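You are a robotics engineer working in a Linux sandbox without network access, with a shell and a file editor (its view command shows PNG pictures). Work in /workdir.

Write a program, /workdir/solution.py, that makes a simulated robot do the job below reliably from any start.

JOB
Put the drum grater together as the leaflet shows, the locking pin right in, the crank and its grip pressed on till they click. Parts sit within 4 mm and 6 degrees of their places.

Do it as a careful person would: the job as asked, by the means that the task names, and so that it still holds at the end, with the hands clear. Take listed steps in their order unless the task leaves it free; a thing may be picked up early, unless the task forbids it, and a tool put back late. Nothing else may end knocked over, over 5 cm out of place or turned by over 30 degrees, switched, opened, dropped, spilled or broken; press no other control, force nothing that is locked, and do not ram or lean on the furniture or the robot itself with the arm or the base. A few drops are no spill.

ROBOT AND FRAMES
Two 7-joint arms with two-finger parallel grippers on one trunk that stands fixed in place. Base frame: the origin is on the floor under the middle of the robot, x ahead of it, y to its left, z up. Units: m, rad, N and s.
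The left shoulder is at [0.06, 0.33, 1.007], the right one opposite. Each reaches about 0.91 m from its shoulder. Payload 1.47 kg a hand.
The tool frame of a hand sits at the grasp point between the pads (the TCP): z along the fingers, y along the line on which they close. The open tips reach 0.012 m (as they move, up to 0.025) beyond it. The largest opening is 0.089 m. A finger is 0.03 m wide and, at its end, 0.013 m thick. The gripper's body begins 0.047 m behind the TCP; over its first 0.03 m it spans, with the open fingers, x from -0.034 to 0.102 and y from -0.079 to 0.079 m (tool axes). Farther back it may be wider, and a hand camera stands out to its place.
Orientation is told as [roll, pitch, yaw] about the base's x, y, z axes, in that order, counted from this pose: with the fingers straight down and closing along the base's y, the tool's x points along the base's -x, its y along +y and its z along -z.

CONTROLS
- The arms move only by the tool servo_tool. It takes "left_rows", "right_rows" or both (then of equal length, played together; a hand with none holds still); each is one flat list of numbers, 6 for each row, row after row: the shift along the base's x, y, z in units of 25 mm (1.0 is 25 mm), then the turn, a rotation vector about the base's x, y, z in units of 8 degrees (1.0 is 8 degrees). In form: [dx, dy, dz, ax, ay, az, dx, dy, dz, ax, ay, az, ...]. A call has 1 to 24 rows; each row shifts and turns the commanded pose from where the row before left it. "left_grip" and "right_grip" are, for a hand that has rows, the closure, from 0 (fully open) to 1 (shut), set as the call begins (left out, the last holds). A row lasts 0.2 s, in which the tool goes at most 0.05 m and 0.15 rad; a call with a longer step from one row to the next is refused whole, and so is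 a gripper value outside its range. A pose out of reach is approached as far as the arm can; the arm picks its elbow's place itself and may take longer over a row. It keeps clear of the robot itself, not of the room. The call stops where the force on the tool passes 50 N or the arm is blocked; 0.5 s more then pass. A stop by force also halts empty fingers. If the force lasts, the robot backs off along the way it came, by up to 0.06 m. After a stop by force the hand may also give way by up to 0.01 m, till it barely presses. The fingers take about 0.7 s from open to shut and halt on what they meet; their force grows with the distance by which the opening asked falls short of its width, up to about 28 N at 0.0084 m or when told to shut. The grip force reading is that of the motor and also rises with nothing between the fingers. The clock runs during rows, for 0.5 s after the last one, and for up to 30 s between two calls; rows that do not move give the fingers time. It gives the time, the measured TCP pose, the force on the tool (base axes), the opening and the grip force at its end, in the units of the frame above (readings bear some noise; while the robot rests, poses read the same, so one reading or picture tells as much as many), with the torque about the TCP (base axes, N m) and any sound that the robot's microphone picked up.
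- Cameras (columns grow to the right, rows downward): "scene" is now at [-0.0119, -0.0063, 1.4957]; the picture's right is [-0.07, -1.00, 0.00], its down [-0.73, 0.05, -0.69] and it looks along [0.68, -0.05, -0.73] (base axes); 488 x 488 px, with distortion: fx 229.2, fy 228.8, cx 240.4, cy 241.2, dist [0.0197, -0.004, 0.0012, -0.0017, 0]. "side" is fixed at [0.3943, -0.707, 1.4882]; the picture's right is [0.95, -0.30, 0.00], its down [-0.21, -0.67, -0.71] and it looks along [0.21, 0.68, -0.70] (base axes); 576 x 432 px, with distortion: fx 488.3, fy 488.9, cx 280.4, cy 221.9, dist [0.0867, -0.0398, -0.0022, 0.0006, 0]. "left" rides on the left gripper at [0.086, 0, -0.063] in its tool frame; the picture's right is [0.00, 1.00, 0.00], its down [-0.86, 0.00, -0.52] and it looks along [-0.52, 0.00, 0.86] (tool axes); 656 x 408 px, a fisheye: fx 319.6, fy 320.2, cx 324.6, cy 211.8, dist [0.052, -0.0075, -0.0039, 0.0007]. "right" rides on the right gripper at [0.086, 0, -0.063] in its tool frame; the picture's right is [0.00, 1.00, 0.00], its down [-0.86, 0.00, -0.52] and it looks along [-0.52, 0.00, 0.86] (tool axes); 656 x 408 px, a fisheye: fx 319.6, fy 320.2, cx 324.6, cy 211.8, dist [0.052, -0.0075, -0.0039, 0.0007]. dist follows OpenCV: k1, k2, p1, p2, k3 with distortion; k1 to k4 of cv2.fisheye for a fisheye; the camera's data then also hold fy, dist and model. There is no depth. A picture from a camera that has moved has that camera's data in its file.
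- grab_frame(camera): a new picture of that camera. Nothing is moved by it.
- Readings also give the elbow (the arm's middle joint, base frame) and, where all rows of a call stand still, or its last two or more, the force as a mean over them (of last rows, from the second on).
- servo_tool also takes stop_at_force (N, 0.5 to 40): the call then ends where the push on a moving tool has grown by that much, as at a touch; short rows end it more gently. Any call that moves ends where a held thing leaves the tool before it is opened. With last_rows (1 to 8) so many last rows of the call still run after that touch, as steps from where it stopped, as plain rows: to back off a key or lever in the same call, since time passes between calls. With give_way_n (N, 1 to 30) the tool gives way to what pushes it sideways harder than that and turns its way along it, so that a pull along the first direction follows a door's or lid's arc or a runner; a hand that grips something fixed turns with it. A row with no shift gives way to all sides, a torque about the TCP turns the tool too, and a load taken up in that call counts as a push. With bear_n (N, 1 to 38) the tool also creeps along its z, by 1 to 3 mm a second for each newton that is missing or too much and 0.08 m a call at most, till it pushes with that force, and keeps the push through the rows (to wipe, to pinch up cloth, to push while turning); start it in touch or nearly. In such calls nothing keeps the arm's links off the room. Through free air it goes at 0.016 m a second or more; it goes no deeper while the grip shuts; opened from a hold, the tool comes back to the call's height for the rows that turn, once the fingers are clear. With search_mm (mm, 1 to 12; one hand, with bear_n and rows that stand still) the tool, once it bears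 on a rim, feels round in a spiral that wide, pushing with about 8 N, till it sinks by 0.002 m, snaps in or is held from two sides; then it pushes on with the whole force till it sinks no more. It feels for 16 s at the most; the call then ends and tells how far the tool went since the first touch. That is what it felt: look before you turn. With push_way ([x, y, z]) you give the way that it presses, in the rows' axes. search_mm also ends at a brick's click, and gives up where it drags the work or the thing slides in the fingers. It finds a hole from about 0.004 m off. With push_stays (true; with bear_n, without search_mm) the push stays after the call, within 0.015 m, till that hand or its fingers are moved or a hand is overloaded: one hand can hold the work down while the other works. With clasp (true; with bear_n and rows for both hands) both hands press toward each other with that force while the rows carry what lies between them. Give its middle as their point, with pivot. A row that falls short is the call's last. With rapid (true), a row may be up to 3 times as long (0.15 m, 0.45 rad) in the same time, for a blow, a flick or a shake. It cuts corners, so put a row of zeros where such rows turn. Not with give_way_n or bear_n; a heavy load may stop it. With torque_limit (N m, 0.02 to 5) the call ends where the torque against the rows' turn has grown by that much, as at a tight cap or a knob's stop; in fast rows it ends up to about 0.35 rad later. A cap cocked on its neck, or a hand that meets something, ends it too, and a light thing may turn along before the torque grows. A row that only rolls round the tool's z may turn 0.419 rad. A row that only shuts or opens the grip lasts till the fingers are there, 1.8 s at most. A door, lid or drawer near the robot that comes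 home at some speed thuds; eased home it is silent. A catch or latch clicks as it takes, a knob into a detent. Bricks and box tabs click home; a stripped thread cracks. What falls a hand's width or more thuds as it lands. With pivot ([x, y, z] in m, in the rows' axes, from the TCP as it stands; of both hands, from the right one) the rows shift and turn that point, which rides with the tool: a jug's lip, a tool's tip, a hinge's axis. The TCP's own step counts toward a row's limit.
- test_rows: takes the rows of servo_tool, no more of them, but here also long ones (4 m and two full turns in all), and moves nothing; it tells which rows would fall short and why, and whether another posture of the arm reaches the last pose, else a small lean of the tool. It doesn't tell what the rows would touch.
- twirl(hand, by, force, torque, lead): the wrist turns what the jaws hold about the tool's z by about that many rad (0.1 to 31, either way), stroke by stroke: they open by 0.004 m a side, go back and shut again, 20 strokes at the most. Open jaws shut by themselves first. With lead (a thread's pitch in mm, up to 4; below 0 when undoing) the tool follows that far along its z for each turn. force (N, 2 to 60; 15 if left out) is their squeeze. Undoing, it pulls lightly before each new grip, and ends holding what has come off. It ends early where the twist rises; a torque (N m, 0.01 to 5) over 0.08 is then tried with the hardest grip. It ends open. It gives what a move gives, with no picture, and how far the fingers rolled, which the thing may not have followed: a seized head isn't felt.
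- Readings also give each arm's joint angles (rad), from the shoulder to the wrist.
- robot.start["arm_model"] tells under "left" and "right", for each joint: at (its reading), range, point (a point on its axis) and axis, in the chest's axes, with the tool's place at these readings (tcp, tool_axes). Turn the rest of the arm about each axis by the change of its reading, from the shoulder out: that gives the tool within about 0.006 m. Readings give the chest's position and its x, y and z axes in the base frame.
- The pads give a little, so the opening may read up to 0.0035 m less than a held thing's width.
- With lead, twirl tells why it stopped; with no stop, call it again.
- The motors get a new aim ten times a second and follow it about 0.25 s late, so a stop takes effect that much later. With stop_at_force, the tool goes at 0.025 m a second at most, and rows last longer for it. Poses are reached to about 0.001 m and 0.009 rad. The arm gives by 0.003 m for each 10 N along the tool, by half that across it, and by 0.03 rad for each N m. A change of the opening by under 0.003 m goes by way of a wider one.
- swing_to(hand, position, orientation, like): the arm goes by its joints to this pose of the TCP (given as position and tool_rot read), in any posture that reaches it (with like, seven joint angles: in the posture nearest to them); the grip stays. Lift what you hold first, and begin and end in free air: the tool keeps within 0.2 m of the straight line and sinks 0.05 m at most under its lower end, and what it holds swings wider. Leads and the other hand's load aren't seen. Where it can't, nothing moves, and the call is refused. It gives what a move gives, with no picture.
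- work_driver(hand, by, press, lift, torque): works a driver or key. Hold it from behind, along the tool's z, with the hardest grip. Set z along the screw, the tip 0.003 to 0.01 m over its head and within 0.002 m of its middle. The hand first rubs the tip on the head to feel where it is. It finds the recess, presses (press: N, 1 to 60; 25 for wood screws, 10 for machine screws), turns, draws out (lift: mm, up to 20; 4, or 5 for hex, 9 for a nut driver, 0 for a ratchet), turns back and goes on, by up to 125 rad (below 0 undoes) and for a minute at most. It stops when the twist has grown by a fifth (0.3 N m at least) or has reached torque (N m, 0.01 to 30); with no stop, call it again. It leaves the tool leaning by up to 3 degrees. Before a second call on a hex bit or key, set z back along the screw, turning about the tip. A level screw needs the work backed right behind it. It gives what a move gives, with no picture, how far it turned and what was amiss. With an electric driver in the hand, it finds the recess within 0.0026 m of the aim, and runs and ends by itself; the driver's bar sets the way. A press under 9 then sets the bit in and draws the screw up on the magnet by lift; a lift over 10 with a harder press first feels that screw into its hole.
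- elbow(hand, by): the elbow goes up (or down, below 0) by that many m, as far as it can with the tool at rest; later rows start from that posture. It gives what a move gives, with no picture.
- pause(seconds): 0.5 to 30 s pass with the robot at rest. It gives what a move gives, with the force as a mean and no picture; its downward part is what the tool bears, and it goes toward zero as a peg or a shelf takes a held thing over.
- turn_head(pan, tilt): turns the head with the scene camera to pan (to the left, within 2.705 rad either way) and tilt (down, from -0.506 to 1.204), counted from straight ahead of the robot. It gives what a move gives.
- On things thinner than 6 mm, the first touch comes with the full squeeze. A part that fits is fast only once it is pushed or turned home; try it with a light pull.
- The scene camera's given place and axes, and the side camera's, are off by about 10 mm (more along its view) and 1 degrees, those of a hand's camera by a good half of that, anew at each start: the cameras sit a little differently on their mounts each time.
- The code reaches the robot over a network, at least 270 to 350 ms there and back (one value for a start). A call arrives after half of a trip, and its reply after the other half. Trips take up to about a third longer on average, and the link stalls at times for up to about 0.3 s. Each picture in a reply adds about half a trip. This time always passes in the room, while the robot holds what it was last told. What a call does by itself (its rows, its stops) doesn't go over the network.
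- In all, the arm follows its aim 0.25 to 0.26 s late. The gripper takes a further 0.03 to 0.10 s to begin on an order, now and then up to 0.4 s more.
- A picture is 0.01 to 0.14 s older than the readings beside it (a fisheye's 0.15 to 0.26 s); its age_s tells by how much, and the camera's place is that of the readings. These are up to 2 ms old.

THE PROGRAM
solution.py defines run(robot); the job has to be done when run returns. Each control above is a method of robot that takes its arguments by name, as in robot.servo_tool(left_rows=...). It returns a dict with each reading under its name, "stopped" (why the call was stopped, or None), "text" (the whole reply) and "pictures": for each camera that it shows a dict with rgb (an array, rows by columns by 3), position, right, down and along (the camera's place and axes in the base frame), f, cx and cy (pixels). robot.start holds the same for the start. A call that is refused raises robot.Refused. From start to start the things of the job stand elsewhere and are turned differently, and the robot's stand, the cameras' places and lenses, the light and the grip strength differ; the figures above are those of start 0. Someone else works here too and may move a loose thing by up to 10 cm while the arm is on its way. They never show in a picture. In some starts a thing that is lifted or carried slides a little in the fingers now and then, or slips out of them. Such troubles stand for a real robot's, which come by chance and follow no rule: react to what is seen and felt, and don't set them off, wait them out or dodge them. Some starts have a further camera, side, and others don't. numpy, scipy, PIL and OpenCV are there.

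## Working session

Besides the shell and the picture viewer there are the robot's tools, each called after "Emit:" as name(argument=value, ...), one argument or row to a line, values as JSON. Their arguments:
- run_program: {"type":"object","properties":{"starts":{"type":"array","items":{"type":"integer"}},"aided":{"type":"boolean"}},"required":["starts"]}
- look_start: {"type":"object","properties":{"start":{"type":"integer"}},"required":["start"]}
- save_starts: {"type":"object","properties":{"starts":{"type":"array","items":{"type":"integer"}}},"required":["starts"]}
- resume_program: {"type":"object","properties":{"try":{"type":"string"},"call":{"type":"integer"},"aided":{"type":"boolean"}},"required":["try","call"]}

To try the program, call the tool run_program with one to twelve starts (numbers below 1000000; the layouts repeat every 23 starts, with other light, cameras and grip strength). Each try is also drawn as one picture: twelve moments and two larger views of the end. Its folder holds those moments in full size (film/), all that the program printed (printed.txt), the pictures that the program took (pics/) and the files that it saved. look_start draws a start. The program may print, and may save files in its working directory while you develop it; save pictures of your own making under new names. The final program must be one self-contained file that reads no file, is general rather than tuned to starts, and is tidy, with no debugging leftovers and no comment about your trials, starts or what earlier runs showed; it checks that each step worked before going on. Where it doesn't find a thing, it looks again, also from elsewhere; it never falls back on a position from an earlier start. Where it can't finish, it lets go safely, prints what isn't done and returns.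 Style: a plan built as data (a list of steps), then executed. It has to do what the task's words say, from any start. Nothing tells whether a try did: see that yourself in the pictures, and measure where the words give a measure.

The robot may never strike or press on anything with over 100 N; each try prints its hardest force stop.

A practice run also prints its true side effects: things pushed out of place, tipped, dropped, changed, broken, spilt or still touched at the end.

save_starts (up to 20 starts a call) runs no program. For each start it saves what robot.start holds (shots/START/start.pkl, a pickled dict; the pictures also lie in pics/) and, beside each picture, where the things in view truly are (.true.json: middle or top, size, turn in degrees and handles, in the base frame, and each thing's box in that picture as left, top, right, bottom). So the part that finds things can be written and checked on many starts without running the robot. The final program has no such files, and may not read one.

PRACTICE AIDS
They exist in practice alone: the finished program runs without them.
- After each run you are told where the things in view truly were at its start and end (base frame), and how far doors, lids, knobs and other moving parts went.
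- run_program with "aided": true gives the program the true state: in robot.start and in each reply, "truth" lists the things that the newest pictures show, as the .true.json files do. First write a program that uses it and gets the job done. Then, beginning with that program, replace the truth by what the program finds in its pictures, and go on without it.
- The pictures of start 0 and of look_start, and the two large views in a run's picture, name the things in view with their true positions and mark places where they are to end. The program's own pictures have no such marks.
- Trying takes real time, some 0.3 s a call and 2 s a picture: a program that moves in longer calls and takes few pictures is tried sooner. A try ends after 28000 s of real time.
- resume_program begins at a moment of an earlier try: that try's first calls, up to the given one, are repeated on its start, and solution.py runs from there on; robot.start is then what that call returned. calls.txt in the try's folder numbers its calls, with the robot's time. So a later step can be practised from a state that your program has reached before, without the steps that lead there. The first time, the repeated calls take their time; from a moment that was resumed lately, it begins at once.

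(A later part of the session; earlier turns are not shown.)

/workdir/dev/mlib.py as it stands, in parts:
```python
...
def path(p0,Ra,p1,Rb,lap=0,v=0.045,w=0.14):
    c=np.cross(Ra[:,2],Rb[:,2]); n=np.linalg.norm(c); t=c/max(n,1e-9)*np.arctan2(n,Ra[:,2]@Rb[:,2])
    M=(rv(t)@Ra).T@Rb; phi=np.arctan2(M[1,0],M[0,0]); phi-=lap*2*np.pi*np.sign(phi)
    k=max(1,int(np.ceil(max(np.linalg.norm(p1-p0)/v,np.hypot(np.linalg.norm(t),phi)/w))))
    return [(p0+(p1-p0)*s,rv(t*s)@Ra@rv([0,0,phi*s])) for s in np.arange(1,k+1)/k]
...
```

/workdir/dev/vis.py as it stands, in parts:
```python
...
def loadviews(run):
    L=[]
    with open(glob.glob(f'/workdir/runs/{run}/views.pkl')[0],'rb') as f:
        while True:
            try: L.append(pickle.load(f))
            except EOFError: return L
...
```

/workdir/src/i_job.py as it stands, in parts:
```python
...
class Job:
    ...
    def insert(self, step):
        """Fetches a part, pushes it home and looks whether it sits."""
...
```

```bash
cd /workdir && cat dev/wrap.py dev/L dev/S dev/ed.py dev/vis.py dev/sv.py; ls runs | tail -20; du -sh runs; df -h /workdir /tmp
```

```text
# ---- DEV WRAPPER (not part of the final program)
import pickle as _pk, os as _os, time as _tm, traceback as _tb, copy as _cp
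np.set_printoptions(precision=1, suppress=True, linewidth=200)
_LOG = open('log.txt', 'w'); _ARMS = open('arms.txt', 'w'); _D = dict(n=0, t=0, truth={}, depth=0, job=None, views=0, tag='')
def _log(*a): print(f"{_D['n']:3d} {_D['t']:5.0f}s", '  ' * _D['depth'] + ' '.join(map(str, a)), file=_LOG, flush=True)
class _Robot:
    def __init__(s, r): s.r = r; s.Refused = r.Refused; s.start = r.start; s.note(r.start)
    def note(s, rep):
        for t in rep.get('truth') or []: _D['truth'][t['name']] = dict(t, n=_D['n'])
        _D['t'] = rep.get('time', _D['t'])
    def __getattr__(s, k):
        def f(**a):
            try: rep = getattr(s.r, k)(**a)
            except s.r.Refused as e: _D['n'] += 1; _log('REFUSED', k, e); raise
            _D['n'] += 1; s.note(rep)
            if 'left_elbow' in rep: print(_D['n'], k[:5], *[np.round(v, 2) for h in HANDS for v in rep[h + '_joint angles'] + rep[h + '_elbow']], file=_ARMS, flush=True)
            if k == 'test_rows':
                if 'fall short' in rep['text']: _log('. test', rep['text'][:200].replace('\n', ' '))
            elif k not in ('grab_frame', 'pause'):
                hs = [h for h in HANDS if h + '_rows' in a or a.get('hand') == h or (_D['job'] and h in _D['job'].loads)]
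                o = {x: (np.round(v, 2).tolist()) for x, v in a.items() if not x.endswith('_rows') and x != 'hand' and k == 'servo_tool'}
                extra = [l for l in rep['text'].splitlines() if l.startswith('heard') or 'since the first' in l or 'felt' in l]
                _log('.', k[:5], *[f"{h[0]}x{len(a.get(h + '_rows', [])) // 6} p{np.array(rep[h + '_position']) * 1e3} F{np.array(rep[h + '_ft_force'])} w{rep[h + '_grip_width'] * 1e3:.1f}" for h in hs], *[f"T{np.array(rep[h + '_ft_torque']) * 100}" for h in hs if 'crank' in _D['tag'] or 'grip' in _D['tag']], o or '', (rep["stopped"] or "").replace("the force on the tool changed by as much as was asked", "F").split("; the commanded")[0][:150], *extra)
            return rep
        return f
def _true(name):
    for k, t in _D['truth'].items():
        if k.split()[-1] == name: return t
def _err(name, pose):
    t = _true(name)
    if t is None or name not in PARTS: return ''
    c = apply(pose, SHAPES[name].middle)
    yaw = heading(pose) - t['yaw']
    return f"err{(c - t['centre']) * 1e3} yaw{(yaw + 45) % 90 - 45:.1f} tilt{t['tilt']} (truth of {t['n']})"
def _show(a):
    if isinstance(a, Move) and a.grasp:
        job = _D['job']; P = job.scene.poses.get(a.part, a.target) @ a.grasp.pose; Q = a.target @ a.grasp.pose
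        f = lambda T: f'{np.degrees(np.arccos(-T[2,2])):.0f}/{wrist(a.hand,T)[1]:.0f}/{length(wrist(a.hand,T)[0]-SHOULDER[a.hand])*1e3:.0f}'
        return f"<{a.part}{'' if a.final else '*'} {a.hand[0]} c{a.cost:.1f} {f(P)}>{f(Q)} to{a.target[:3,3]*1e3} {heading(a.target):.0f}" + (' ROUGH>' if a.grasp.rough else '>')
    if isinstance(a, Step): return a.part
    if isinstance(a, (str, bool, np.bool_, int)): return str(a)
    if isinstance(a, float): return f'{a:.2f}'
    if isinstance(a, Guess): return f'score{a.score:.2f} seen{a.seen:.0f}'
    return ''
def _trace(cls, name, after=None):
    f = getattr(cls, name, None)
    if f is None: return
    def g(self, *a, **k):
        if not after: _log(name, *map(_show, a))
        _D['depth'] += 1; old = _D['tag']; t0 = _tm.process_time()
        if cls is Job: _D['tag'] = name + ' ' + ' '.join(x.part if hasattr(x, 'part') else x for x in a if isinstance(x, (str, Move, Step)))
        try: r = f(self, *a, **k)
        except Setback as e:
            if not getattr(e, 'told', 0): e.told = 1; _log('SETBACK', e)
            raise
        finally: _D['depth'] -= 1; _D['tag'] = old
        if after: _log(name, *map(_show, a), '->', after(self, r, *a), f'[{_tm.process_time() - t0:.0f}s]')
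        return r
    setattr(cls, name, g)
for _n in 'unwind slide insert check survey approach reach_down take take_fitted line_up carry release set_down key_in home_in brace hang_crank side_views let_go review search recover'.split(): _trace(Job, _n)
_trace(Job, 'inspect', lambda s, r, *a: f'{r}')
_trace(Scene, 'confirm', lambda s, r, n, *a: f'{r} ' + _err(n, s.poses[n]))
_trace(Scene, 'in_place', lambda s, r, n, *a: f'{r[1]} ' + _show(r[0]) + ' ' + _err(n, r[0].pose))
_trace(Scene, 'find', lambda s, r, n, *a: f'{r:.2f} ' + (_err(n, s.poses[n]) if r else ''))
def _rel(s, st, pose):
    t, f = _true(st.part), _true('foot'); foot = s.poses['foot']; mid = SHAPES[st.part].middle
    out = f"est{(apply(inv(foot) @ pose, mid) - apply(st.home, mid)) * 1e3}"
    if t and f:
        F = frame([*f['centre'][:2], TABLE]) @ rz(f['yaw']); out += f" true{(apply(inv(F), np.array(t['centre'])) - apply(st.home, mid)) * 1e3} tilt{t['tilt']}"
    return out
_trace(Scene, 'sight_part', lambda s, r, st, *a: f'off{r[1]*1e3:.1f} merit{r[2]:.2f} ' + _rel(s, st, r[0]))
_trace(Scene, 'sight_seat', lambda s, r, st, *a: f"d{(inv(s.poses['foot']) @ r - inv(s.poses['foot']) @ s.seat(st))[:3,3]*1e3} foot " + _err('foot', s.poses['foot']))
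_trace(Scene, 'refit_foot', lambda s, r, *a: f"{s.poses['foot'][:2,3]*1e3} {heading(s.poses['foot']):.1f} " + _err('foot', s.poses['foot']))
_trace(Scene, 'fit_held', lambda s, r, n, h, v, *a: f'score{r[1]:.2f} d{(apply(r[0], SHAPES[n].middle) - apply(h, SHAPES[n].middle))*1e3} r{np.degrees(rotvec(r[0] @ inv(h)))} ' + _err(n, v.tool @ r[0]))
_trace(Planner, 'next_move', lambda s, r, *a: _show(r))
_trace(Planner, 'foot_move', lambda s, r, *a: _show(r[0]))
_view_init = View.__init__
def _vi(s, picture, hand, tool_pose, opening, mounts):
    _view_init(s, picture, hand, tool_pose, opening, mounts); s.raw = (dict(picture), hand, tool_pose, opening, mounts)
View.__init__ = _vi
View.__reduce__ = lambda s: (_mkview, s.raw)
def _mkview(*a): return View(*a)
_rig_view = Rig.view
def _rv(s, hand, reply):
    v = _rig_view(s, hand, reply); job = _D['job']
    with open('views.pkl', 'ab') as f:
        _pk.dump(dict(pic=v.raw[0], hand=hand, tool=v.tool, w=v.opening, mounts=_cp.deepcopy(s.mounts), n=_D['n'], tag=_D['tag'], truth=reply.get('truth'),
                      poses=dict(job.scene.poses) if job else {}, seats=dict(job.scene.seats) if job else {}, loads=dict(job.loads) if job else {}), f)
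    v.index = _D['views']; _log(f"view#{_D['views']} {hand}"); _D['views'] += 1
    return v
Rig.view = _rv
def _saving(name):
    f = getattr(Job, name)
    def g(s, step):
        _D['job'] = s; raw = lambda vs: [v.raw[:4] for v in vs]; sc = s.scene
        _pk.dump(dict(step=step.part, kind=name, poses=sc.poses, seats=sc.seats, footprints=sc.footprints, cradles=sc.cradles, mounts=s.rig.mounts, aim=s.rig.aim, loads=s.loads, widths=s.widths, passed=s.passed, started=s.started,
                      clicked=s.rig.clicked, setbacks=s.setbacks, close_ups=sc.close_ups, marks={n: (g.pose, raw(g.views)) for n, g in sc.marks.items()},
                      views={n: raw(vs) for n, vs in sc.views.items()}, reading={k: v for k, v in s.rig.reading.items() if k != 'pictures'}), open(f"state_{_D['n']}_{name[0]}{step.part[:6].strip()}.pkl", 'wb'))
        return f(s, step)
    setattr(Job, name, g)
for _n in ('insert', 'review', 'check', 'slide'): _saving(_n)
_run = run
def run(robot):
    if _RESUME:
        st = _pk.load(open(_RESUME, 'rb')); init = Job.__init__
        def _init(s, r):
            v = Rig.view; Rig.view = lambda *a: None
            r.start = dict(st['reading'], **r.start); init(s, r); Rig.view = v; s.first_views = []; sc = s.scene
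            s.rig.mounts.update(st['mounts']); s.rig.aim, s.rig.clicked = st['aim'], st['clicked']; made = {}
            for k in 'poses seats footprints cradles close_ups'.split(): setattr(sc, k, st[k])
            for k in 'loads widths passed started setbacks'.split(): setattr(s, k, st[k])
            cook = lambda vs: [made.get(id(v[0])) or made.setdefault(id(v[0]), View(*v, s.rig.mounts)) for v in vs]
            sc.views = {n: cook(vs) for n, vs in st['views'].items()}; sc.marks = {n: Guess(shape_of(n), p, cook(vs)) for n, (p, vs) in st['marks'].items()}
            if st['kind'] != 'review':
                def once(step): del s.review
                s.review = once
        Job.__init__ = _init; _D['n'] = int(_RESUME.split('_')[-2])
    try: _run(_Robot(robot))
    except Exception: _log(_tb.format_exc()); print(_tb.format_exc()[-600:])
    _log('END')
#!/bin/bash
sed -e 's/the force on the tool changed.*//' -e 's/(truth of [0-9]*)//' -e 's/ \[[0-9]*s\]$//' -e 's/<.*>//' -e "s/{'[a-z]*_grip[^}]*}//" -e "s/{'stop_at_force': \([0-9.]*\)}/sf\1/" -e 's/  */ /g' /workdir/runs/$1/log.txt | grep -v "view#" | cut -c1-200
#!/bin/bash
# S RUNPREFIX : summary of a batch
for d in /workdir/runs/$1*; do echo "== $(basename $d) $(tail -1 $d/log.txt | cut -c1-12) | $(grep -v '^$' $d/printed.txt | tr '\n' ';' | cut -c1-400)"; grep -h "heard: [tp]\|left the tool\|REFUSED\|Error\|blocked" $d/log.txt | sed -e 's/  */ /g' | cut -c1-170 | head -5; done
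def sub(f,a,b):
    import glob
    f=glob.glob('/workdir/src/'+f+'_*.py')[0] if len(f)==1 else '/workdir/'+f
    s=open(f).read(); assert s.count(a)==1,(f,a,s.count(a)); open(f,'w').write(s.replace(a,b))
def between(f,a,b,new):
    import glob
    f=glob.glob('/workdir/src/'+f+'_*.py')[0] if len(f)==1 else '/workdir/'+f
    s=open(f).read(); assert s.count(a)==1,(f,a,s.count(a)); i=s.index(a); j=s.index(b,i+1) if b else len(s); open(f,'w').write(s[:i]+new+s[j:])
import sys,pickle,glob,time
for f in sorted(glob.glob('/workdir/src/[a-i]_*.py')): exec(compile(open(f).read(),f,'exec'))
np.set_printoptions(precision=2,suppress=True,linewidth=170)
def loadlog(s): return pickle.load(open(glob.glob(f'/workdir/runs/0[12][90]_start{s}/log.pkl')[0],'rb'))
def truths(L):
    T={t['name']:t for l in L for t in l['truth']}; X={}
    for name,t in T.items():
        n=name.split()[-1]; c=np.array(t['centre'])
        if n=='pin': X[n]=frame(c)@rz(t['yaw']+90)
        elif n=='drum': X[n]=frame(c)@rz(T['drum tray']['yaw'])
        elif n=='grip': X[n]=frame(c)@rz(T['crank tray']['yaw'])
        elif n=='crank': X[n]=frame(c)@rz(t['yaw']-90)@rx(90)
        elif n=='tray': X[name]=frame([c[0],c[1],0.74])@rz(t['yaw'])
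        elif n in SHAPES: X[n]=frame([c[0],c[1],t['foot_top_z'][0]])@rz(t['yaw'])
    return X
def getviews(L):
    M={h:np.eye(4) for h in HANDS}
    return M,[View(l['pic'],l['hand'],l['tool'],l['w'],M) for l in L]
def shp(n): return SHAPES[n.split()[-1]]
def overlay(v,items,Z=2,mask=True):
    im=cv2.resize((255*(v.rgb/255)**.75).astype(np.uint8),None,fx=Z,fy=Z,interpolation=cv2.INTER_CUBIC)
    if mask: im[cv2.resize(v.free,None,fx=Z,fy=Z,interpolation=cv2.INTER_NEAREST)==0,1]//=2
    for s,X in items:
        i=Guess(s,X,[]).visible(v)
        for a in (v.pixel(apply(X,s.points[i]))+.5)*Z-.5: cv2.circle(im,tuple(np.round(a*8).astype(int)),6,(0,255,0),-1,cv2.LINE_AA,3)
    return im
def save(im,n='a'): cv2.imwrite(f'/workdir/pics/{n}.png',im[:,:,::-1])
def crop(v,s,X,size=330,draw=True,r=None):
    c=apply(X,s.middle); p=v.pixel(c); r=r or 1.15*s.radius/length(c-v.eye)*330; Z=size/(2*r)
    A=np.array([[Z,0,size/2-Z*p[0]],[0,Z,size/2-Z*p[1]]]); im=cv2.warpAffine((255*(v.rgb/255)**.7).astype(np.uint8),A,(size,size),flags=cv2.INTER_CUBIC)
    if draw:
        for a in v.pixel(apply(X,s.points[Guess(s,X,[]).visible(v)]))@A[:,:2].T+A[:,2]: cv2.circle(im,tuple(np.round(a*8).astype(int)),7,(0,255,0),-1,cv2.LINE_AA,3)
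    return im
def grid(T,n):
    T=T+[T[0]*0]*(-len(T)%n); return np.vstack([np.hstack(T[i:i+n]) for i in range(0,len(T),n)])
def loadviews(run):
    L=[]
    with open(glob.glob(f'/workdir/runs/{run}/views.pkl')[0],'rb') as f:
        while True:
            try: L.append(pickle.load(f))
            except EOFError: return L
def mk(l,M=None): return View(l['pic'],l['hand'],l['tool'],l['w'],M or l['mounts'])
def scene_of(l):
    S=Scene(l['mounts']); S.poses,S.seats=dict(l['poses']),dict(l['seats']); return S
def shot(l,Z=1,draw=True):
    v=mk(l); S=scene_of(l); items=[(shape_of(n),S.pose(n)) for n in {*S.poses,*S.seats} if n not in [a for a,_ in l['loads'].values()] and n in PARTS]
    items+=[(SHAPES[n],v.tool@h) for hand,(n,h) in l['loads'].items() if hand==v.hand]
    im=overlay(v,items if draw else [],Z,False); cv2.putText(im,f"{l['n']} {l['tag']}",(5,15),0,.5,(255,255,0),1); return im
from vis import *
# sv.py run Z draw idx...
L=loadviews(sys.argv[1]); Z=int(sys.argv[2]); save(grid([shot(L[int(i)],Z,sys.argv[3]=='1') for i in sys.argv[4:]],2 if Z==1 else 1))
021_start17
022_start11
022_start17
022_start18
022_start4
023_start0
023_start1
023_start2
023_start3
023_start5
023_start6
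023_start8
023_start9
024_start46
024_start47
024_start54
024_start57
025_start47
025_start57
026_start57
3.5G	runs
Filesystem      Size  Used Avail Use% Mounted on
/dev/vda        252G  5.0G   77G   7% /
/dev/vda        252G  5.0G   77G   7% /
```

View /workdir/start0/pics/000_scene.png

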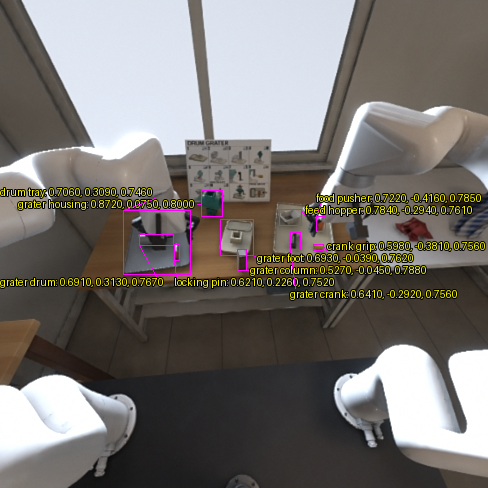

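```bash
cd /workdir && dev/L 024_start54 | awk '/insert pin/{p=1} p' | head -230
```

```text
122 275s insert pin
122 275s next_move pin -> 
122 275s approach 
124 280s . servo rx12 p[ 464.3 -409.6 1010.9] F[ 0.1 0.5 -0.3] w60.7 
126 287s . servo lx24 p[ 484.1 228.2 1010.1] F[ 0.7 -1. 1.2] w28.8 
127 290s . servo lx11 p[484.7 212.5 834.1] F[-0.2 -0.3 -0.3] w28.8 
129 291s in_place pin -> True score0.64 seen92 err[ 0.3 -0.9 -0.4] yaw0.2 tilt90 
129 291s confirm pin -> True err[-0. -0.8 -0.4] yaw0.1 tilt90 
129 291s take 
129 291s reach_down left 
130 299s . servo lx14 p[508.2 215.6 773.2] F[0.9 0.3 0. ] w28.8 sf7 
132 300s in_place pin -> True score0.57 seen80 err[ 0.4 -0.8 -0.4] yaw-0.1 tilt90 
133 302s . servo lx1 p[508. 215.5 773.4] F[ 0.1 -0.5 0. ] w15.6 
134 304s . servo lx3 p[507.6 215.3 792.9] F[-0.6 0.4 0.4] w15.6 
134 304s carry 
136 310s . servo lx22 p[420. -42.6 856.2] F[-0.3 -0.5 -0.3] w15.6 
136 310s line_up pin
138 311s fit_held pin -> score0.41 d[ 2.1 -0.1 -3.3] r[ 0.1 -0.1 0.1] err[-3. 0.2 2.5] yaw-0.4 tilt90 
138 311s sight_seat pin -> d[ 0.2 -0. 0. ] foot err[ 0.9 -1.1 0.8] yaw-0.1 tilt0 
138 311s home_in pin left 
139 318s . servo lx24 p[490.9 -49.5 856. ] F[-1.9 0.4 3.7] w15.6 sf7 stopped in row 24 (left hand): F
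139 318s release left
140 319s . servo lx1 p[490.7 -49.4 856. ] F[-1.3 -0.3 1.3] w15.6 
141 320s . servo lx1 p[490.7 -49.4 856. ] F[0.2 0.2 0.7] w31.5 
142 323s . servo lx8 p[470.5 -48. 917.5] F[-0.6 0.6 -0.3] w31.5 
144 324s sight_part pin -> off8.6 merit0.66 est[-0.7 -7.7 3.7] true[ 0.5 -0.9 -0.5] tilt92
144 324s inspect pin -> False
144 324s SETBACK the pin does not sit right
144 324s review pin
144 324s let_go
144 324s survey 
147 331s . servo lx20 p[462.5 208.9 987.1] F[0.1 1.4 0.4] w88.9 rx20 p[ 460.2 -205.1 987.5] F[ 0.6 0.4 -0.5] w88.8 
153 337s . servo lx7 p[646.3 220.3 999.9] F[-0.3 0. -0.1] w88.9 rx7 p[ 648.6 -220.1 1003. ] F[0.1 0.2 1.2] w88.8 
159 343s . servo lx11 p[725.5 305.6 977.9] F[-0.2 0.6 -0.1] w88.9 rx11 p[ 723.1 -304. 975.4] F[-0.2 1.1 -0.4] w88.8 
165 350s . servo lx8 p[636.6 507.7 977.3] F[ 0.2 -0.2 0.6] w88.9 rx8 p[ 636. -506.7 976.3] F[-0.2 -0.4 0.7] w88.8 
171 355s . servo lx8 p[487.8 328.2 980.4] F[-0.3 1.1 0.2] w88.9 rx8 p[ 488.6 -330.9 981.4] F[ 0.1 0.3 -1.1] w88.8 
174 357s find pin -> 0.00 
174 357s find drum -> 0.70 err[-1.1 -0.5 0.4] yaw3.1 tilt90 
174 357s find crank -> 0.80 err[ 1.3 -0.4 -0.3] yaw-0.3 tilt90 
174 357s find grip -> 0.74 err[ 1.3 -0.7 -0.3] yaw1.5 tilt90 
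174 357s find hopper -> 0.78 err[ 1.3 -0.8 -0. ] yaw0.4 tilt0 
174 357s find pusher -> 0.79 err[ 1.3 -1.1 0. ] yaw1.0 tilt0 
174 357s side_views left right
176 379s . servo rx6 p[ 467.3 -410.6 1009.8] F[ 0.5 -0.1 0.4] w88.8 
178 383s . servo lx14 p[551.1 50.9 935.7] F[ 0.2 -0.3 -0.2] w88.9 
182 388s . servo lx9 p[543.5 48.7 937.7] F[0.1 1.1 0.2] w88.9 
186 396s . servo lx18 p[ 465.3 412.2 1009.9] F[ 0.5 0.5 -0.5] w88.9 
188 401s . servo rx20 p[ 525. -155.6 936.8] F[ 0.3 0. -0.1] w88.8 
192 406s . servo rx9 p[ 533.8 -155.3 936.3] F[1.3 1. 0.1] w88.8 
194 407s sight_part pin -> off1.6 merit0.73 est[ 0.1 -1.6 0. ] true[ 0.5 -0.9 -0.5] tilt92
194 407s inspect pin 0 -> True
194 407s insert drum
194 407s next_move drum -> 
194 407s approach 
196 414s . servo rx14 p[ 467.1 -410.9 1009.3] F[-0.9 0.8 -0.2] w88.8 
198 420s . servo lx21 p[614.9 360.1 839.5] F[ 0.2 -0.8 0.6] w60.6 
200 421s in_place drum -> True score0.55 seen217 err[-1. -1.3 0.4] yaw2.9 tilt90 
200 421s confirm drum -> True err[-1.1 -0.7 0.4] yaw3.0 tilt90 
200 421s take 
200 421s reach_down left 
201 427s . servo lx14 p[613.4 362.4 775.4] F[ 0. -0.4 -0.4] w60.6 sf7 
203 428s in_place drum -> True score0.49 seen151 err[-0.8 -1.3 0.4] yaw2.8 tilt90 
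204 431s . servo lx1 p[613.5 362.5 775.6] F[ 0.6 0.2 -0.4] w45.7 
205 432s . servo lx3 p[612.6 363.1 796.1] F[ 0.3 -0.1 -1.3] w45.7 
205 432s carry 
207 437s . servo lx17 p[552. 135.9 894.7] F[-1. -0.3 -0.9] w45.7 
207 437s line_up drum
209 438s fit_held drum -> score0.60 d[-0.4 0.5 0.1] r[-0. 0.5 -0.5] err[-0.6 -0.7 0.3] yaw15.0 tilt90 
209 438s sight_seat drum -> d[0. 0. 0.] foot err[-0.6 -1.2 0.8] yaw0.4 tilt0 
209 438s home_in drum left 
210 445s . servo lx24 p[545.7 45.7 892.9] F[0.4 0.3 0.2] w45.7 sf5 
211 448s . servo lx11 p[542.9 9.6 894.5] F[-0.5 2.5 0.4] w45.7 sf5 
212 450s . servo lx2 p[542.6 8.4 895.4] F[1.1 3.8 1.3] w45.7 sf5 
212 450s release left
213 451s . servo lx1 p[543.1 8.5 895.3] F[-0.1 2.7 1.5] w45.7 
214 452s . servo lx1 p[542.5 8.5 895.3] F[0.1 2.3 1.3] w45.7 
215 454s . servo lx1 p[542.4 8.6 895.3] F[-0.3 -1.4 -0.5] w61.2 
216 456s . servo lx7 p[543.1 8.7 959.7] F[ 0.3 -1.2 -0.1] w61.2 
218 457s sight_part drum -> off2.9 merit0.62 est[-2.8 -0.1 -0.6] true[-2.2 -0.1 -1.3] tilt90
218 457s inspect drum -> True
218 457s insert crank
218 457s next_move crank -> 
218 457s approach 
220 464s . servo lx14 p[ 466.4 411.4 1008.3] F[-0.6 -0.5 0. ] w61.2 T[2. 1. 0.] 
222 468s . servo rx14 p[ 511.2 -320.9 834.1] F[-0.6 -0.2 -0.9] w24.7 T[ 4. 1. -1.] 
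224 470s in_place crank -> True score0.80 seen120 err[ 1.6 -0.3 -0.3] yaw-0.2 tilt90 
224 470s confirm crank -> True err[ 1.4 -0.4 -0.3] yaw-0.2 tilt90 
224 470s take 
224 470s reach_down right 
225 478s . servo rx14 p[ 544.9 -315.7 773.8] F[ 1.2 -0.3 0.4] w24.7 sf7 
227 479s in_place crank -> True score0.65 seen101 err[ 1.1 -0.4 -0.3] yaw-0.1 tilt90 
228 481s . servo rx1 p[ 544.7 -315.7 774. ] F[ 0. -0.3 0.6] w12.2 T[ 2. -4. 2.] 
229 483s . servo rx3 p[ 545.3 -316.7 795.7] F[-0.1 -0.2 0.1] w12.2 T[3. 2. 0.] 
229 483s set_down 
229 483s carry 
231 486s . servo rx7 p[ 642.4 -271.9 799. ] F[-0.7 0.2 -0.9] w12.2 T[1. 0. 2.] 
231 486s line_up 
233 487s fit_held crank -> score0.61 d[ 0.2 0.3 -0.1] r[-0.2 0.2 0.4] err[ 1.4 -0.2 -0.1] yaw-0.7 tilt90 
234 491s . servo rx11 p[ 642.1 -267.9 774.2] F[-0.9 -0.1 1.2] w12.2 T[ 2. -2. 0.] sf4 stopped in row 11 (right hand): F
234 491s release right
235 492s . servo rx1 p[ 642.1 -267.9 774.2] F[ 0.3 -0.7 0. ] w28.1 
236 495s . servo rx7 p[ 609.2 -268.1 829.5] F[ 0.6 -0.2 0.6] w28.1 
236 495s next_move crank -> 
236 495s approach 
238 499s . servo rx13 p[ 675. -270.6 837.2] F[0.6 0.1 0.8] w25.3 T[1. 2. 4.] 
240 500s in_place crank -> True score0.78 seen132 err[ 1.1 -0.7 -0.3] yaw0.5 tilt90 
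240 500s confirm crank -> True err[ 1.1 -0.6 -0.3] yaw0.6 tilt90 
240 500s take 
240 500s reach_down right 
241 505s . servo rx15 p[ 657.8 -267.5 772.4] F[-0.1 -0.8 -0.5] w25.3 sf7 
243 507s in_place crank -> True score0.70 seen92 err[ 1.1 -0.4 -0.3] yaw0.4 tilt90 
244 508s . servo rx1 p[ 658. -267.3 772.7] F[-0.4 0.1 -0.2] w12.0 T[-1. 1. 3.] 
245 510s . servo rx3 p[ 658. -267.8 793.3] F[-0.1 0.1 -0.2] w12.0 T[3. 2. 1.] 
245 510s carry 
247 514s . servo rx14 p[ 563.8 -161. 917.1] F[ 0.9 -0.1 -0.9] w12.0 T[-2. -2. 2.] 
247 514s brace left drum
247 514s take_fitted left drum 
249 519s . servo lx15 p[544.2 15.1 959.2] F[-0.5 -0.4 -0.6] w61.2 rx0 p[ 563.4 -161.2 917.2] F[0. 0.6 0.1] w12.0 
249 519s reach_down left 
250 522s . servo lx14 p[544.2 13.1 893.3] F[ 0.4 0.2 -0.2] w61.2 rx0 p[ 563.6 -161.4 917.2] F[-0.5 0. -0.6] w12.0 sf7 
251 524s . servo lx1 p[544. 13.1 893.2] F[0. 0.2 0.8] w46.0 rx0 p[ 563.5 -161.4 917.2] F[-0.4 0. -0.5] w12.0 
252 527s . servo lx5 p[544.3 9.9 894.5] F[-0.5 -0.2 -0.6] w46.0 rx0 p[ 563.5 -161.4 917.2] F[ 0.3 -1. -0.6] w12.0 sf3 stopped in row 5 (left hand): F
252 527s line_up crank
254 528s fit_held crank -> score0.72 d[ 0.9 0.1 -0.1] r[-0. -0.3 0.5] err[1.5 0.2 1. ] yaw-0.8 tilt90 
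254 528s sight_seat crank -> d[ 2.1 1.9 -0. ] foot err[ 0.1 -1. 0.8] yaw-0.1 tilt0 
254 528s home_in crank right 
255 533s . servo lx0 p[544.6 10.5 893.9] F[-0.1 2.8 1.8] w46.0 rx15 p[ 568.4 -124.1 916.8] F[-0.7 -0.6 -1.2] w12.0 T[-1. 3. -8.] T[-3. -3. 1.] sf10 
256 534s . servo lx0 p[544.6 10.7 893.8] F[-0.1 2.9 0.3] w46.0 rx2 p[ 568.8 -122.4 916.9] F[-0.9 -1.6 -1.3] w12.0 T[-8. 1. -1.] T[-1. 0. 3.] sf10 
257 536s . servo lx0 p[544.6 11.6 893.3] F[-1.2 3.8 1.5] w46.0 rx2 p[ 569.5 -121.3 916.3] F[ 0.9 -2.3 -0.2] w12.0 T[-15. 4. 4.] T[-1. 0. -4.] sf10 heard: snap
257 536s release right
258 537s . servo lx1 p[543.8 11.7 893.4] F[0.8 2.9 0.1] w46.0 rx0 p[ 569.1 -121. 916.3] F[-0.1 -3.1 -0.6] w12.0 
259 538s . servo lx1 p[544. 12.3 893.6] F[-0.6 2.1 -0.4] w46.0 rx1 p[ 569. -120.5 916.3] F[-1. -1.8 -0.1] w12.0 
260 539s . servo lx0 p[543.8 12.1 894.4] F[ 0.8 0.9 -0.1] w46.0 rx1 p[ 569.1 -121. 917. ] F[ 0.9 -2.2 1.5] w17.4 
261 541s . servo lx0 p[543.7 12. 894.1] F[0. 1.6 0.4] w46.0 rx7 p[ 563.1 -120.2 982.3] F[ 0.1 0.2 -0.4] w17.9 
261 541s release left
262 543s . servo lx1 p[543.7 12. 894.3] F[-0.4 0.1 -0.5] w62.4 
263 545s . servo lx8 p[543.6 11.3 960.5] F[ 0.2 -0.8 0. ] w62.4 
263 545s side_views right
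265 549s . servo lx14 p[ 466.3 410.8 1006.6] F[ 0.1 -0.5 -0.1] w62.4 
267 555s . servo rx20 p[ 524.8 -155.1 935. ] F[0.1 0.1 0.3] w88.9 
271 561s . servo rx11 p[ 532.1 -156. 936.3] F[-0.3 -0.5 -0.5] w88.9 
273 562s sight_part crank -> off1.7 merit0.69 est[ -1.2 -13.1 2.9] true[ -0.6 -12.8 2.7] tilt90
273 562s inspect crank -> True
273 562s insert grip
273 562s next_move grip -> 
273 562s approach 
275 580s . servo rx24 p[ 586.9 -390. 909.8] F[-0.3 -1. -0.4] w36.7 
276 581s . servo rx1 p[ 586.6 -390.6 896.2] F[0.3 0.2 1.3] w36.7 
278 583s in_place pusher -> True score0.68 seen151 err[ 1. -1.2 0. ] yaw0.3 tilt0 
278 583s confirm pusher -> True err[ 1.1 -1.1 0. ] yaw0.4 tilt0 
278 583s take 
278 583s reach_down right 
279 587s . servo rx14 p[ 586.5 -388.1 827.2] F[ 0.7 0.3 -0.4] w36.7 sf7 
281 588s in_place pusher -> True score0.65 seen180 err[ 0.9 -1.4 0. ] yaw0.5 tilt0 
282 591s . servo rx1 p[ 586.8 -388.1 828.6] F[-0.2 -0.8 1.9] w23.1 
283 592s . servo rx3 p[ 588.1 -388.2 847.3] F[-0.2 -0.7 -1.3] w23.1 T[ 2. -5. 2.] 
283 592s set_down 
283 592s carry 
285 594s . servo rx5 p[ 596.6 -299.3 852.7] F[ 1. -0.2 -0.7] w23.1 
285 594s line_up 
287 596s fit_held pusher -> score0.74 d[ 0.5 0.6 -5.3] r[-0.4 1.3 0.2] err[ 0.9 -0. 6.5] yaw-0.2 tilt0 
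288 598s . servo rx2 p[ 594.1 -298.5 846.6] F[ 1.5 -0.4 -0.4] w23.1 sf10 
290 599s fit_held pusher -> score0.77 d[-0.1 -0.3 0. ] r[ 0.3 0.1 -0.1] err[0.6 0.4 6.8] yaw-0.1 tilt1 
291 603s . servo rx11 p[ 594.5 -297.3 829.2] F[0.7 0. 0. ] w23.1 sf4 stopped in row 7 (right hand): F
291 603s release right
292 604s . servo rx1 p[ 594.4 -297.3 829.1] F[0. 0.3 0. ] w38.8 
293 606s . servo rx7 p[ 595. -296.3 895.2] F[ 1.2 -0.1 -0.1] w38.8 
293 606s next_move grip -> 
293 606s approach 
295 612s . servo rx24 p[ 544.3 -448.3 884.7] F[ 0.4 -0.2 0.2] w37.4 T[-1. 2. -3.] 
296 614s . servo rx3 p[ 544.1 -447.5 836.5] F[-0.5 -1.6 0. ] w37.4 T[1. 0. 2.] 
298 615s in_place grip -> True score0.70 seen90 err[ 0.8 -0.6 -0.3] yaw0.7 tilt90 
298 615s confirm grip -> True err[ 0.8 -0.6 -0.3] yaw0.7 tilt90 
298 615s take 
298 615s reach_down right 
299 620s . servo rx13 p[ 542.5 -429.3 775.1] F[-1.2 0.2 -0.9] w37.4 sf7 
301 621s in_place grip -> True score0.63 seen93 err[ 0.8 0.2 -0.3] yaw0.8 tilt90 
302 623s . servo rx1 p[ 542.4 -429.8 775.3] F[ 0.5 -0.5 -0.6] w23.3 T[0. 0. 4.] 
303 624s . servo rx3 p[ 542.3 -429.7 795.3] F[0.1 0. 0. ] w23.3 T[1. 1. 1.] 
303 624s carry 
305 629s . servo rx15 p[ 499.2 -189.8 848.8] F[ 0. -0.5 0. ] w23.3 T[ 0. -1. -1.] 
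305 629s line_up grip
307 630s fit_held grip -> score0.52 d[ 0.4 -0.5 -0.1] r[ 0.2 -0.5 0.3] err[ 0.6 -0.6 0.4] yaw14.2 tilt89 
307 630s sight_seat grip -> d[ 0.3 -0.1 0. ] foot err[0.9 0. 0.8] yaw0.1 tilt0 
307 630s home_in grip right 
308 635s . servo rx16 p[ 501.8 -148.9 851. ] F[-0.9 -0.6 0.3] w23.3 T[-2. -1. -1.] sf7 
309 637s . servo rx2 p[ 501.6 -148. 851.9] F[ 0. -0.7 0.2] w23.3 T[1. 2. 1.] sf7 
310 638s . servo rx2 p[ 502.9 -146.2 851.9] F[ 0.1 -0.6 -1.1] w23.3 T[ 0. 2. -3.] sf7 
311 639s . servo rx2 p[ 503. -144.4 851.6] F[ 0.6 -1. -2.1] w23.3 T[ 0. 4. -3.] sf7 heard: snap
311 639s hang_crank right
312 642s . servo rx10 p[ 519.9 -145.6 841.5] F[ 0.4 -1.5 -2.9] w23.3 T[-32. 5. -3.] sf12 
313 643s . servo rx1 p[ 520.7 -145.8 841.7] F[-0.2 -1. -1.9] w23.3 T[-17. 2. -3.] 
314 647s . servo rx24 p[ 519.6 -155.3 841.8] F[ 0.1 0.4 -1.1] w23.3 T[0. 4. 0.] sf4 stopped in row 13 (right hand): F
315 648s . servo rx2 p[ 520.1 -153.4 841.9] F[ 0.1 0.3 -1.9] w23.3 T[-20. 4. -1.] 
315 648s release right
316 649s . servo rx1 p[ 520.2 -153.3 842.6] F[-0.3 -0.4 -0.1] w40.0 
317 652s . servo rx8 p[ 489.6 -167.2 898.2] F[-0.4 -0.5 0.4] w40.0 
319 653s sight_part grip -> off1.3 merit0.63 est[-0.4 0.3 1.2] true[-2. 0.9 -1.3] tilt90
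319 653s inspect grip -> True
319 653s insert hopper
319 653s next_move hopper -> 
319 653s approach 
321 659s . servo rx18 p[ 736.5 -393.8 843.4] F[ 0. 0.2 -0.2] w71.4 
323 661s in_place hopper -> True score0.69 seen312 err[ 0.8 -1. -0. ] yaw0.5 tilt0 
323 661s confirm hopper -> True err[ 1. -0.9 -0. ] yaw0.5 tilt0 
323 661s take 
323 661s reach_down right 
324 665s . servo rx14 p[ 749.8 -390.5 782.5] F[0.1 0.3 0.4] w71.4 sf7 
326 667s in_place hopper -> True score0.61 seen237 err[ 0.7 -1.2 -0. ] yaw0.4 tilt0 
327 669s . servo rx1 p[ 749.8 -390.7 783. ] F[-0.6 0.1 0. ] w57.8 
328 671s . servo rx3 p[ 749.9 -391.3 804. ] F[0.1 0. 0.1] w57.8 
328 671s carry 
330 676s . servo rx21 p[539.3 -56.8 996.7] F[-0.2 0.3 -1. ] w57.8 
330 676s line_up hopper
332 678s fit_held hopper -> score0.62 d[-1. 0.7 -0.5] r[-0.1 1. -0.3] err[ 0.4 -0.9 0.1] yaw0.1 tilt0 
332 678s sight_seat hopper -> d[-0. 0.1 0. ] foot err[0.9 0.4 0.8] yaw0.7 tilt0 
332 678s home_in hopper right 
333 683s . servo rx15 p[537.9 -54.9 966.2] F[-0.5 0.2 3. ] w57.8 sf6 
334 684s . servo rx2 p[538.1 -54.8 966.1] F[ 0.4 -0.3 6. ] w57.8 sf6 
334 684s release right
335 686s . servo rx1 p[538.2 -54.4 966.1] F[-0.5 -1.1 3.8] w57.8 
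336 687s . servo rx1 p[538.1 -54.9 966.2] F[-0.3 -0.8 3.9] w57.8 
337 688s . servo rx1 p[538.2 -55.5 966.3] F[ 0.5 -1. 2.7] w57.8 
338 689s . servo rx1 p[537.8 -56. 965.5] F[ 0.3 0.3 -0.2] w73.2 
339 692s . servo rx7 p[ 536.3 -72. 1030.1] F[0.1 0. 0.7] w73.2 
341 693s sight_part hopper -> off0.8 merit0.71 est[ 0.4 0.6 -0.3] true[0.1 0.1 0. ] tilt0
341 693s inspect hopper -> True
341 693s insert pusher
341 693s next_move pusher -> 
341 693s approach 
```

```bash
cd /workdir && ls runs/024_start54 | head -40; python - <<'E'
import sys; sys.path.insert(0,'dev')
from vis import *
L=loadviews('024_start54')
for t in L[-1]['truth']: print(t)
E
```

```text
calls.txt
film
film.png
log.txt
pics
printed.txt
solution.py
state_0_rfoot.pkl
state_122_ipin.pkl
state_144_rpin.pkl
state_194_idrum.pkl
state_218_icrank.pkl
state_24_sfoot.pkl
state_273_igrip.pkl
state_319_ihopper.pkl
state_341_ipusher.pkl
state_363_clast l.pkl
state_54_itub.pkl
state_75_icolumn.pkl
state_97_ihousin.pkl
views.pkl
{'name': 'grater foot', 'centre': [0.54, -0.029, 0.762], 'size': [0.2, 0.13, 0.044], 'yaw': -95.0, 'tilt': 0, 'foot_top_z': [0.74, 0.784]}
{'name': 'catch tub', 'centre': [0.546, 0.028, 0.781], 'size': [0.056, 0.108, 0.05], 'yaw': 85.0, 'tilt': 0, 'foot_top_z': [0.756, 0.806]}
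{'name': 'grater column', 'centre': [0.538, -0.053, 0.804], 'size': [0.03, 0.03, 0.096], 'yaw': 85.0, 'tilt': 0, 'foot_top_z': [0.756, 0.852]}
{'name': 'grater housing', 'centre': [0.538, -0.052, 0.88], 'size': [0.088, 0.058, 0.12], 'yaw': -95.0, 'tilt': 0, 'foot_top_z': [0.82, 0.94]}
{'name': 'locking pin', 'centre': [0.522, -0.051, 0.835], 'size': [0.015, 0.015, 0.082], 'yaw': -96.0, 'tilt': 92, 'foot_top_z': [0.826, 0.845]}
{'name': 'grater drum', 'centre': [0.539, -0.05, 0.885], 'size': [0.046, 0.046, 0.135], 'yaw': 175.0, 'tilt': 90, 'foot_top_z': [0.855, 0.915]}
{'name': 'feed hopper', 'centre': [0.538, -0.053, 0.944], 'size': [0.092, 0.058, 0.034], 'yaw': 85.0, 'tilt': 0, 'foot_top_z': [0.927, 0.961]}
{'name': 'food pusher', 'centre': [0.539, -0.053, 0.949], 'size': [0.035, 0.035, 0.082], 'yaw': -95.0, 'tilt': 1, 'foot_top_z': [0.908, 0.99]}
{'name': 'grater crank', 'centre': [0.532, -0.121, 0.854], 'size': [0.085, 0.023, 0.046], 'yaw': -177.0, 'tilt': 90, 'foot_top_z': [0.811, 0.897]}
{'name': 'crank grip', 'centre': [0.53, -0.141, 0.823], 'size': [0.023, 0.023, 0.038], 'yaw': -5.0, 'tilt': 90, 'foot_top_z': [0.807, 0.839]}
{'name': 'crank tray', 'centre': [0.646, -0.344, 0.746], 'size': [0.26, 0.34, 0.012], 'yaw': -82.0, 'tilt': 0, 'foot_top_z': [0.74, 0.752]}
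{'name': 'drum tray', 'centre': [0.63, 0.293, 0.746], 'size': [0.26, 0.34, 0.012], 'yaw': -89.0, 'tilt': 0, 'foot_top_z': [0.74, 0.752]}
```

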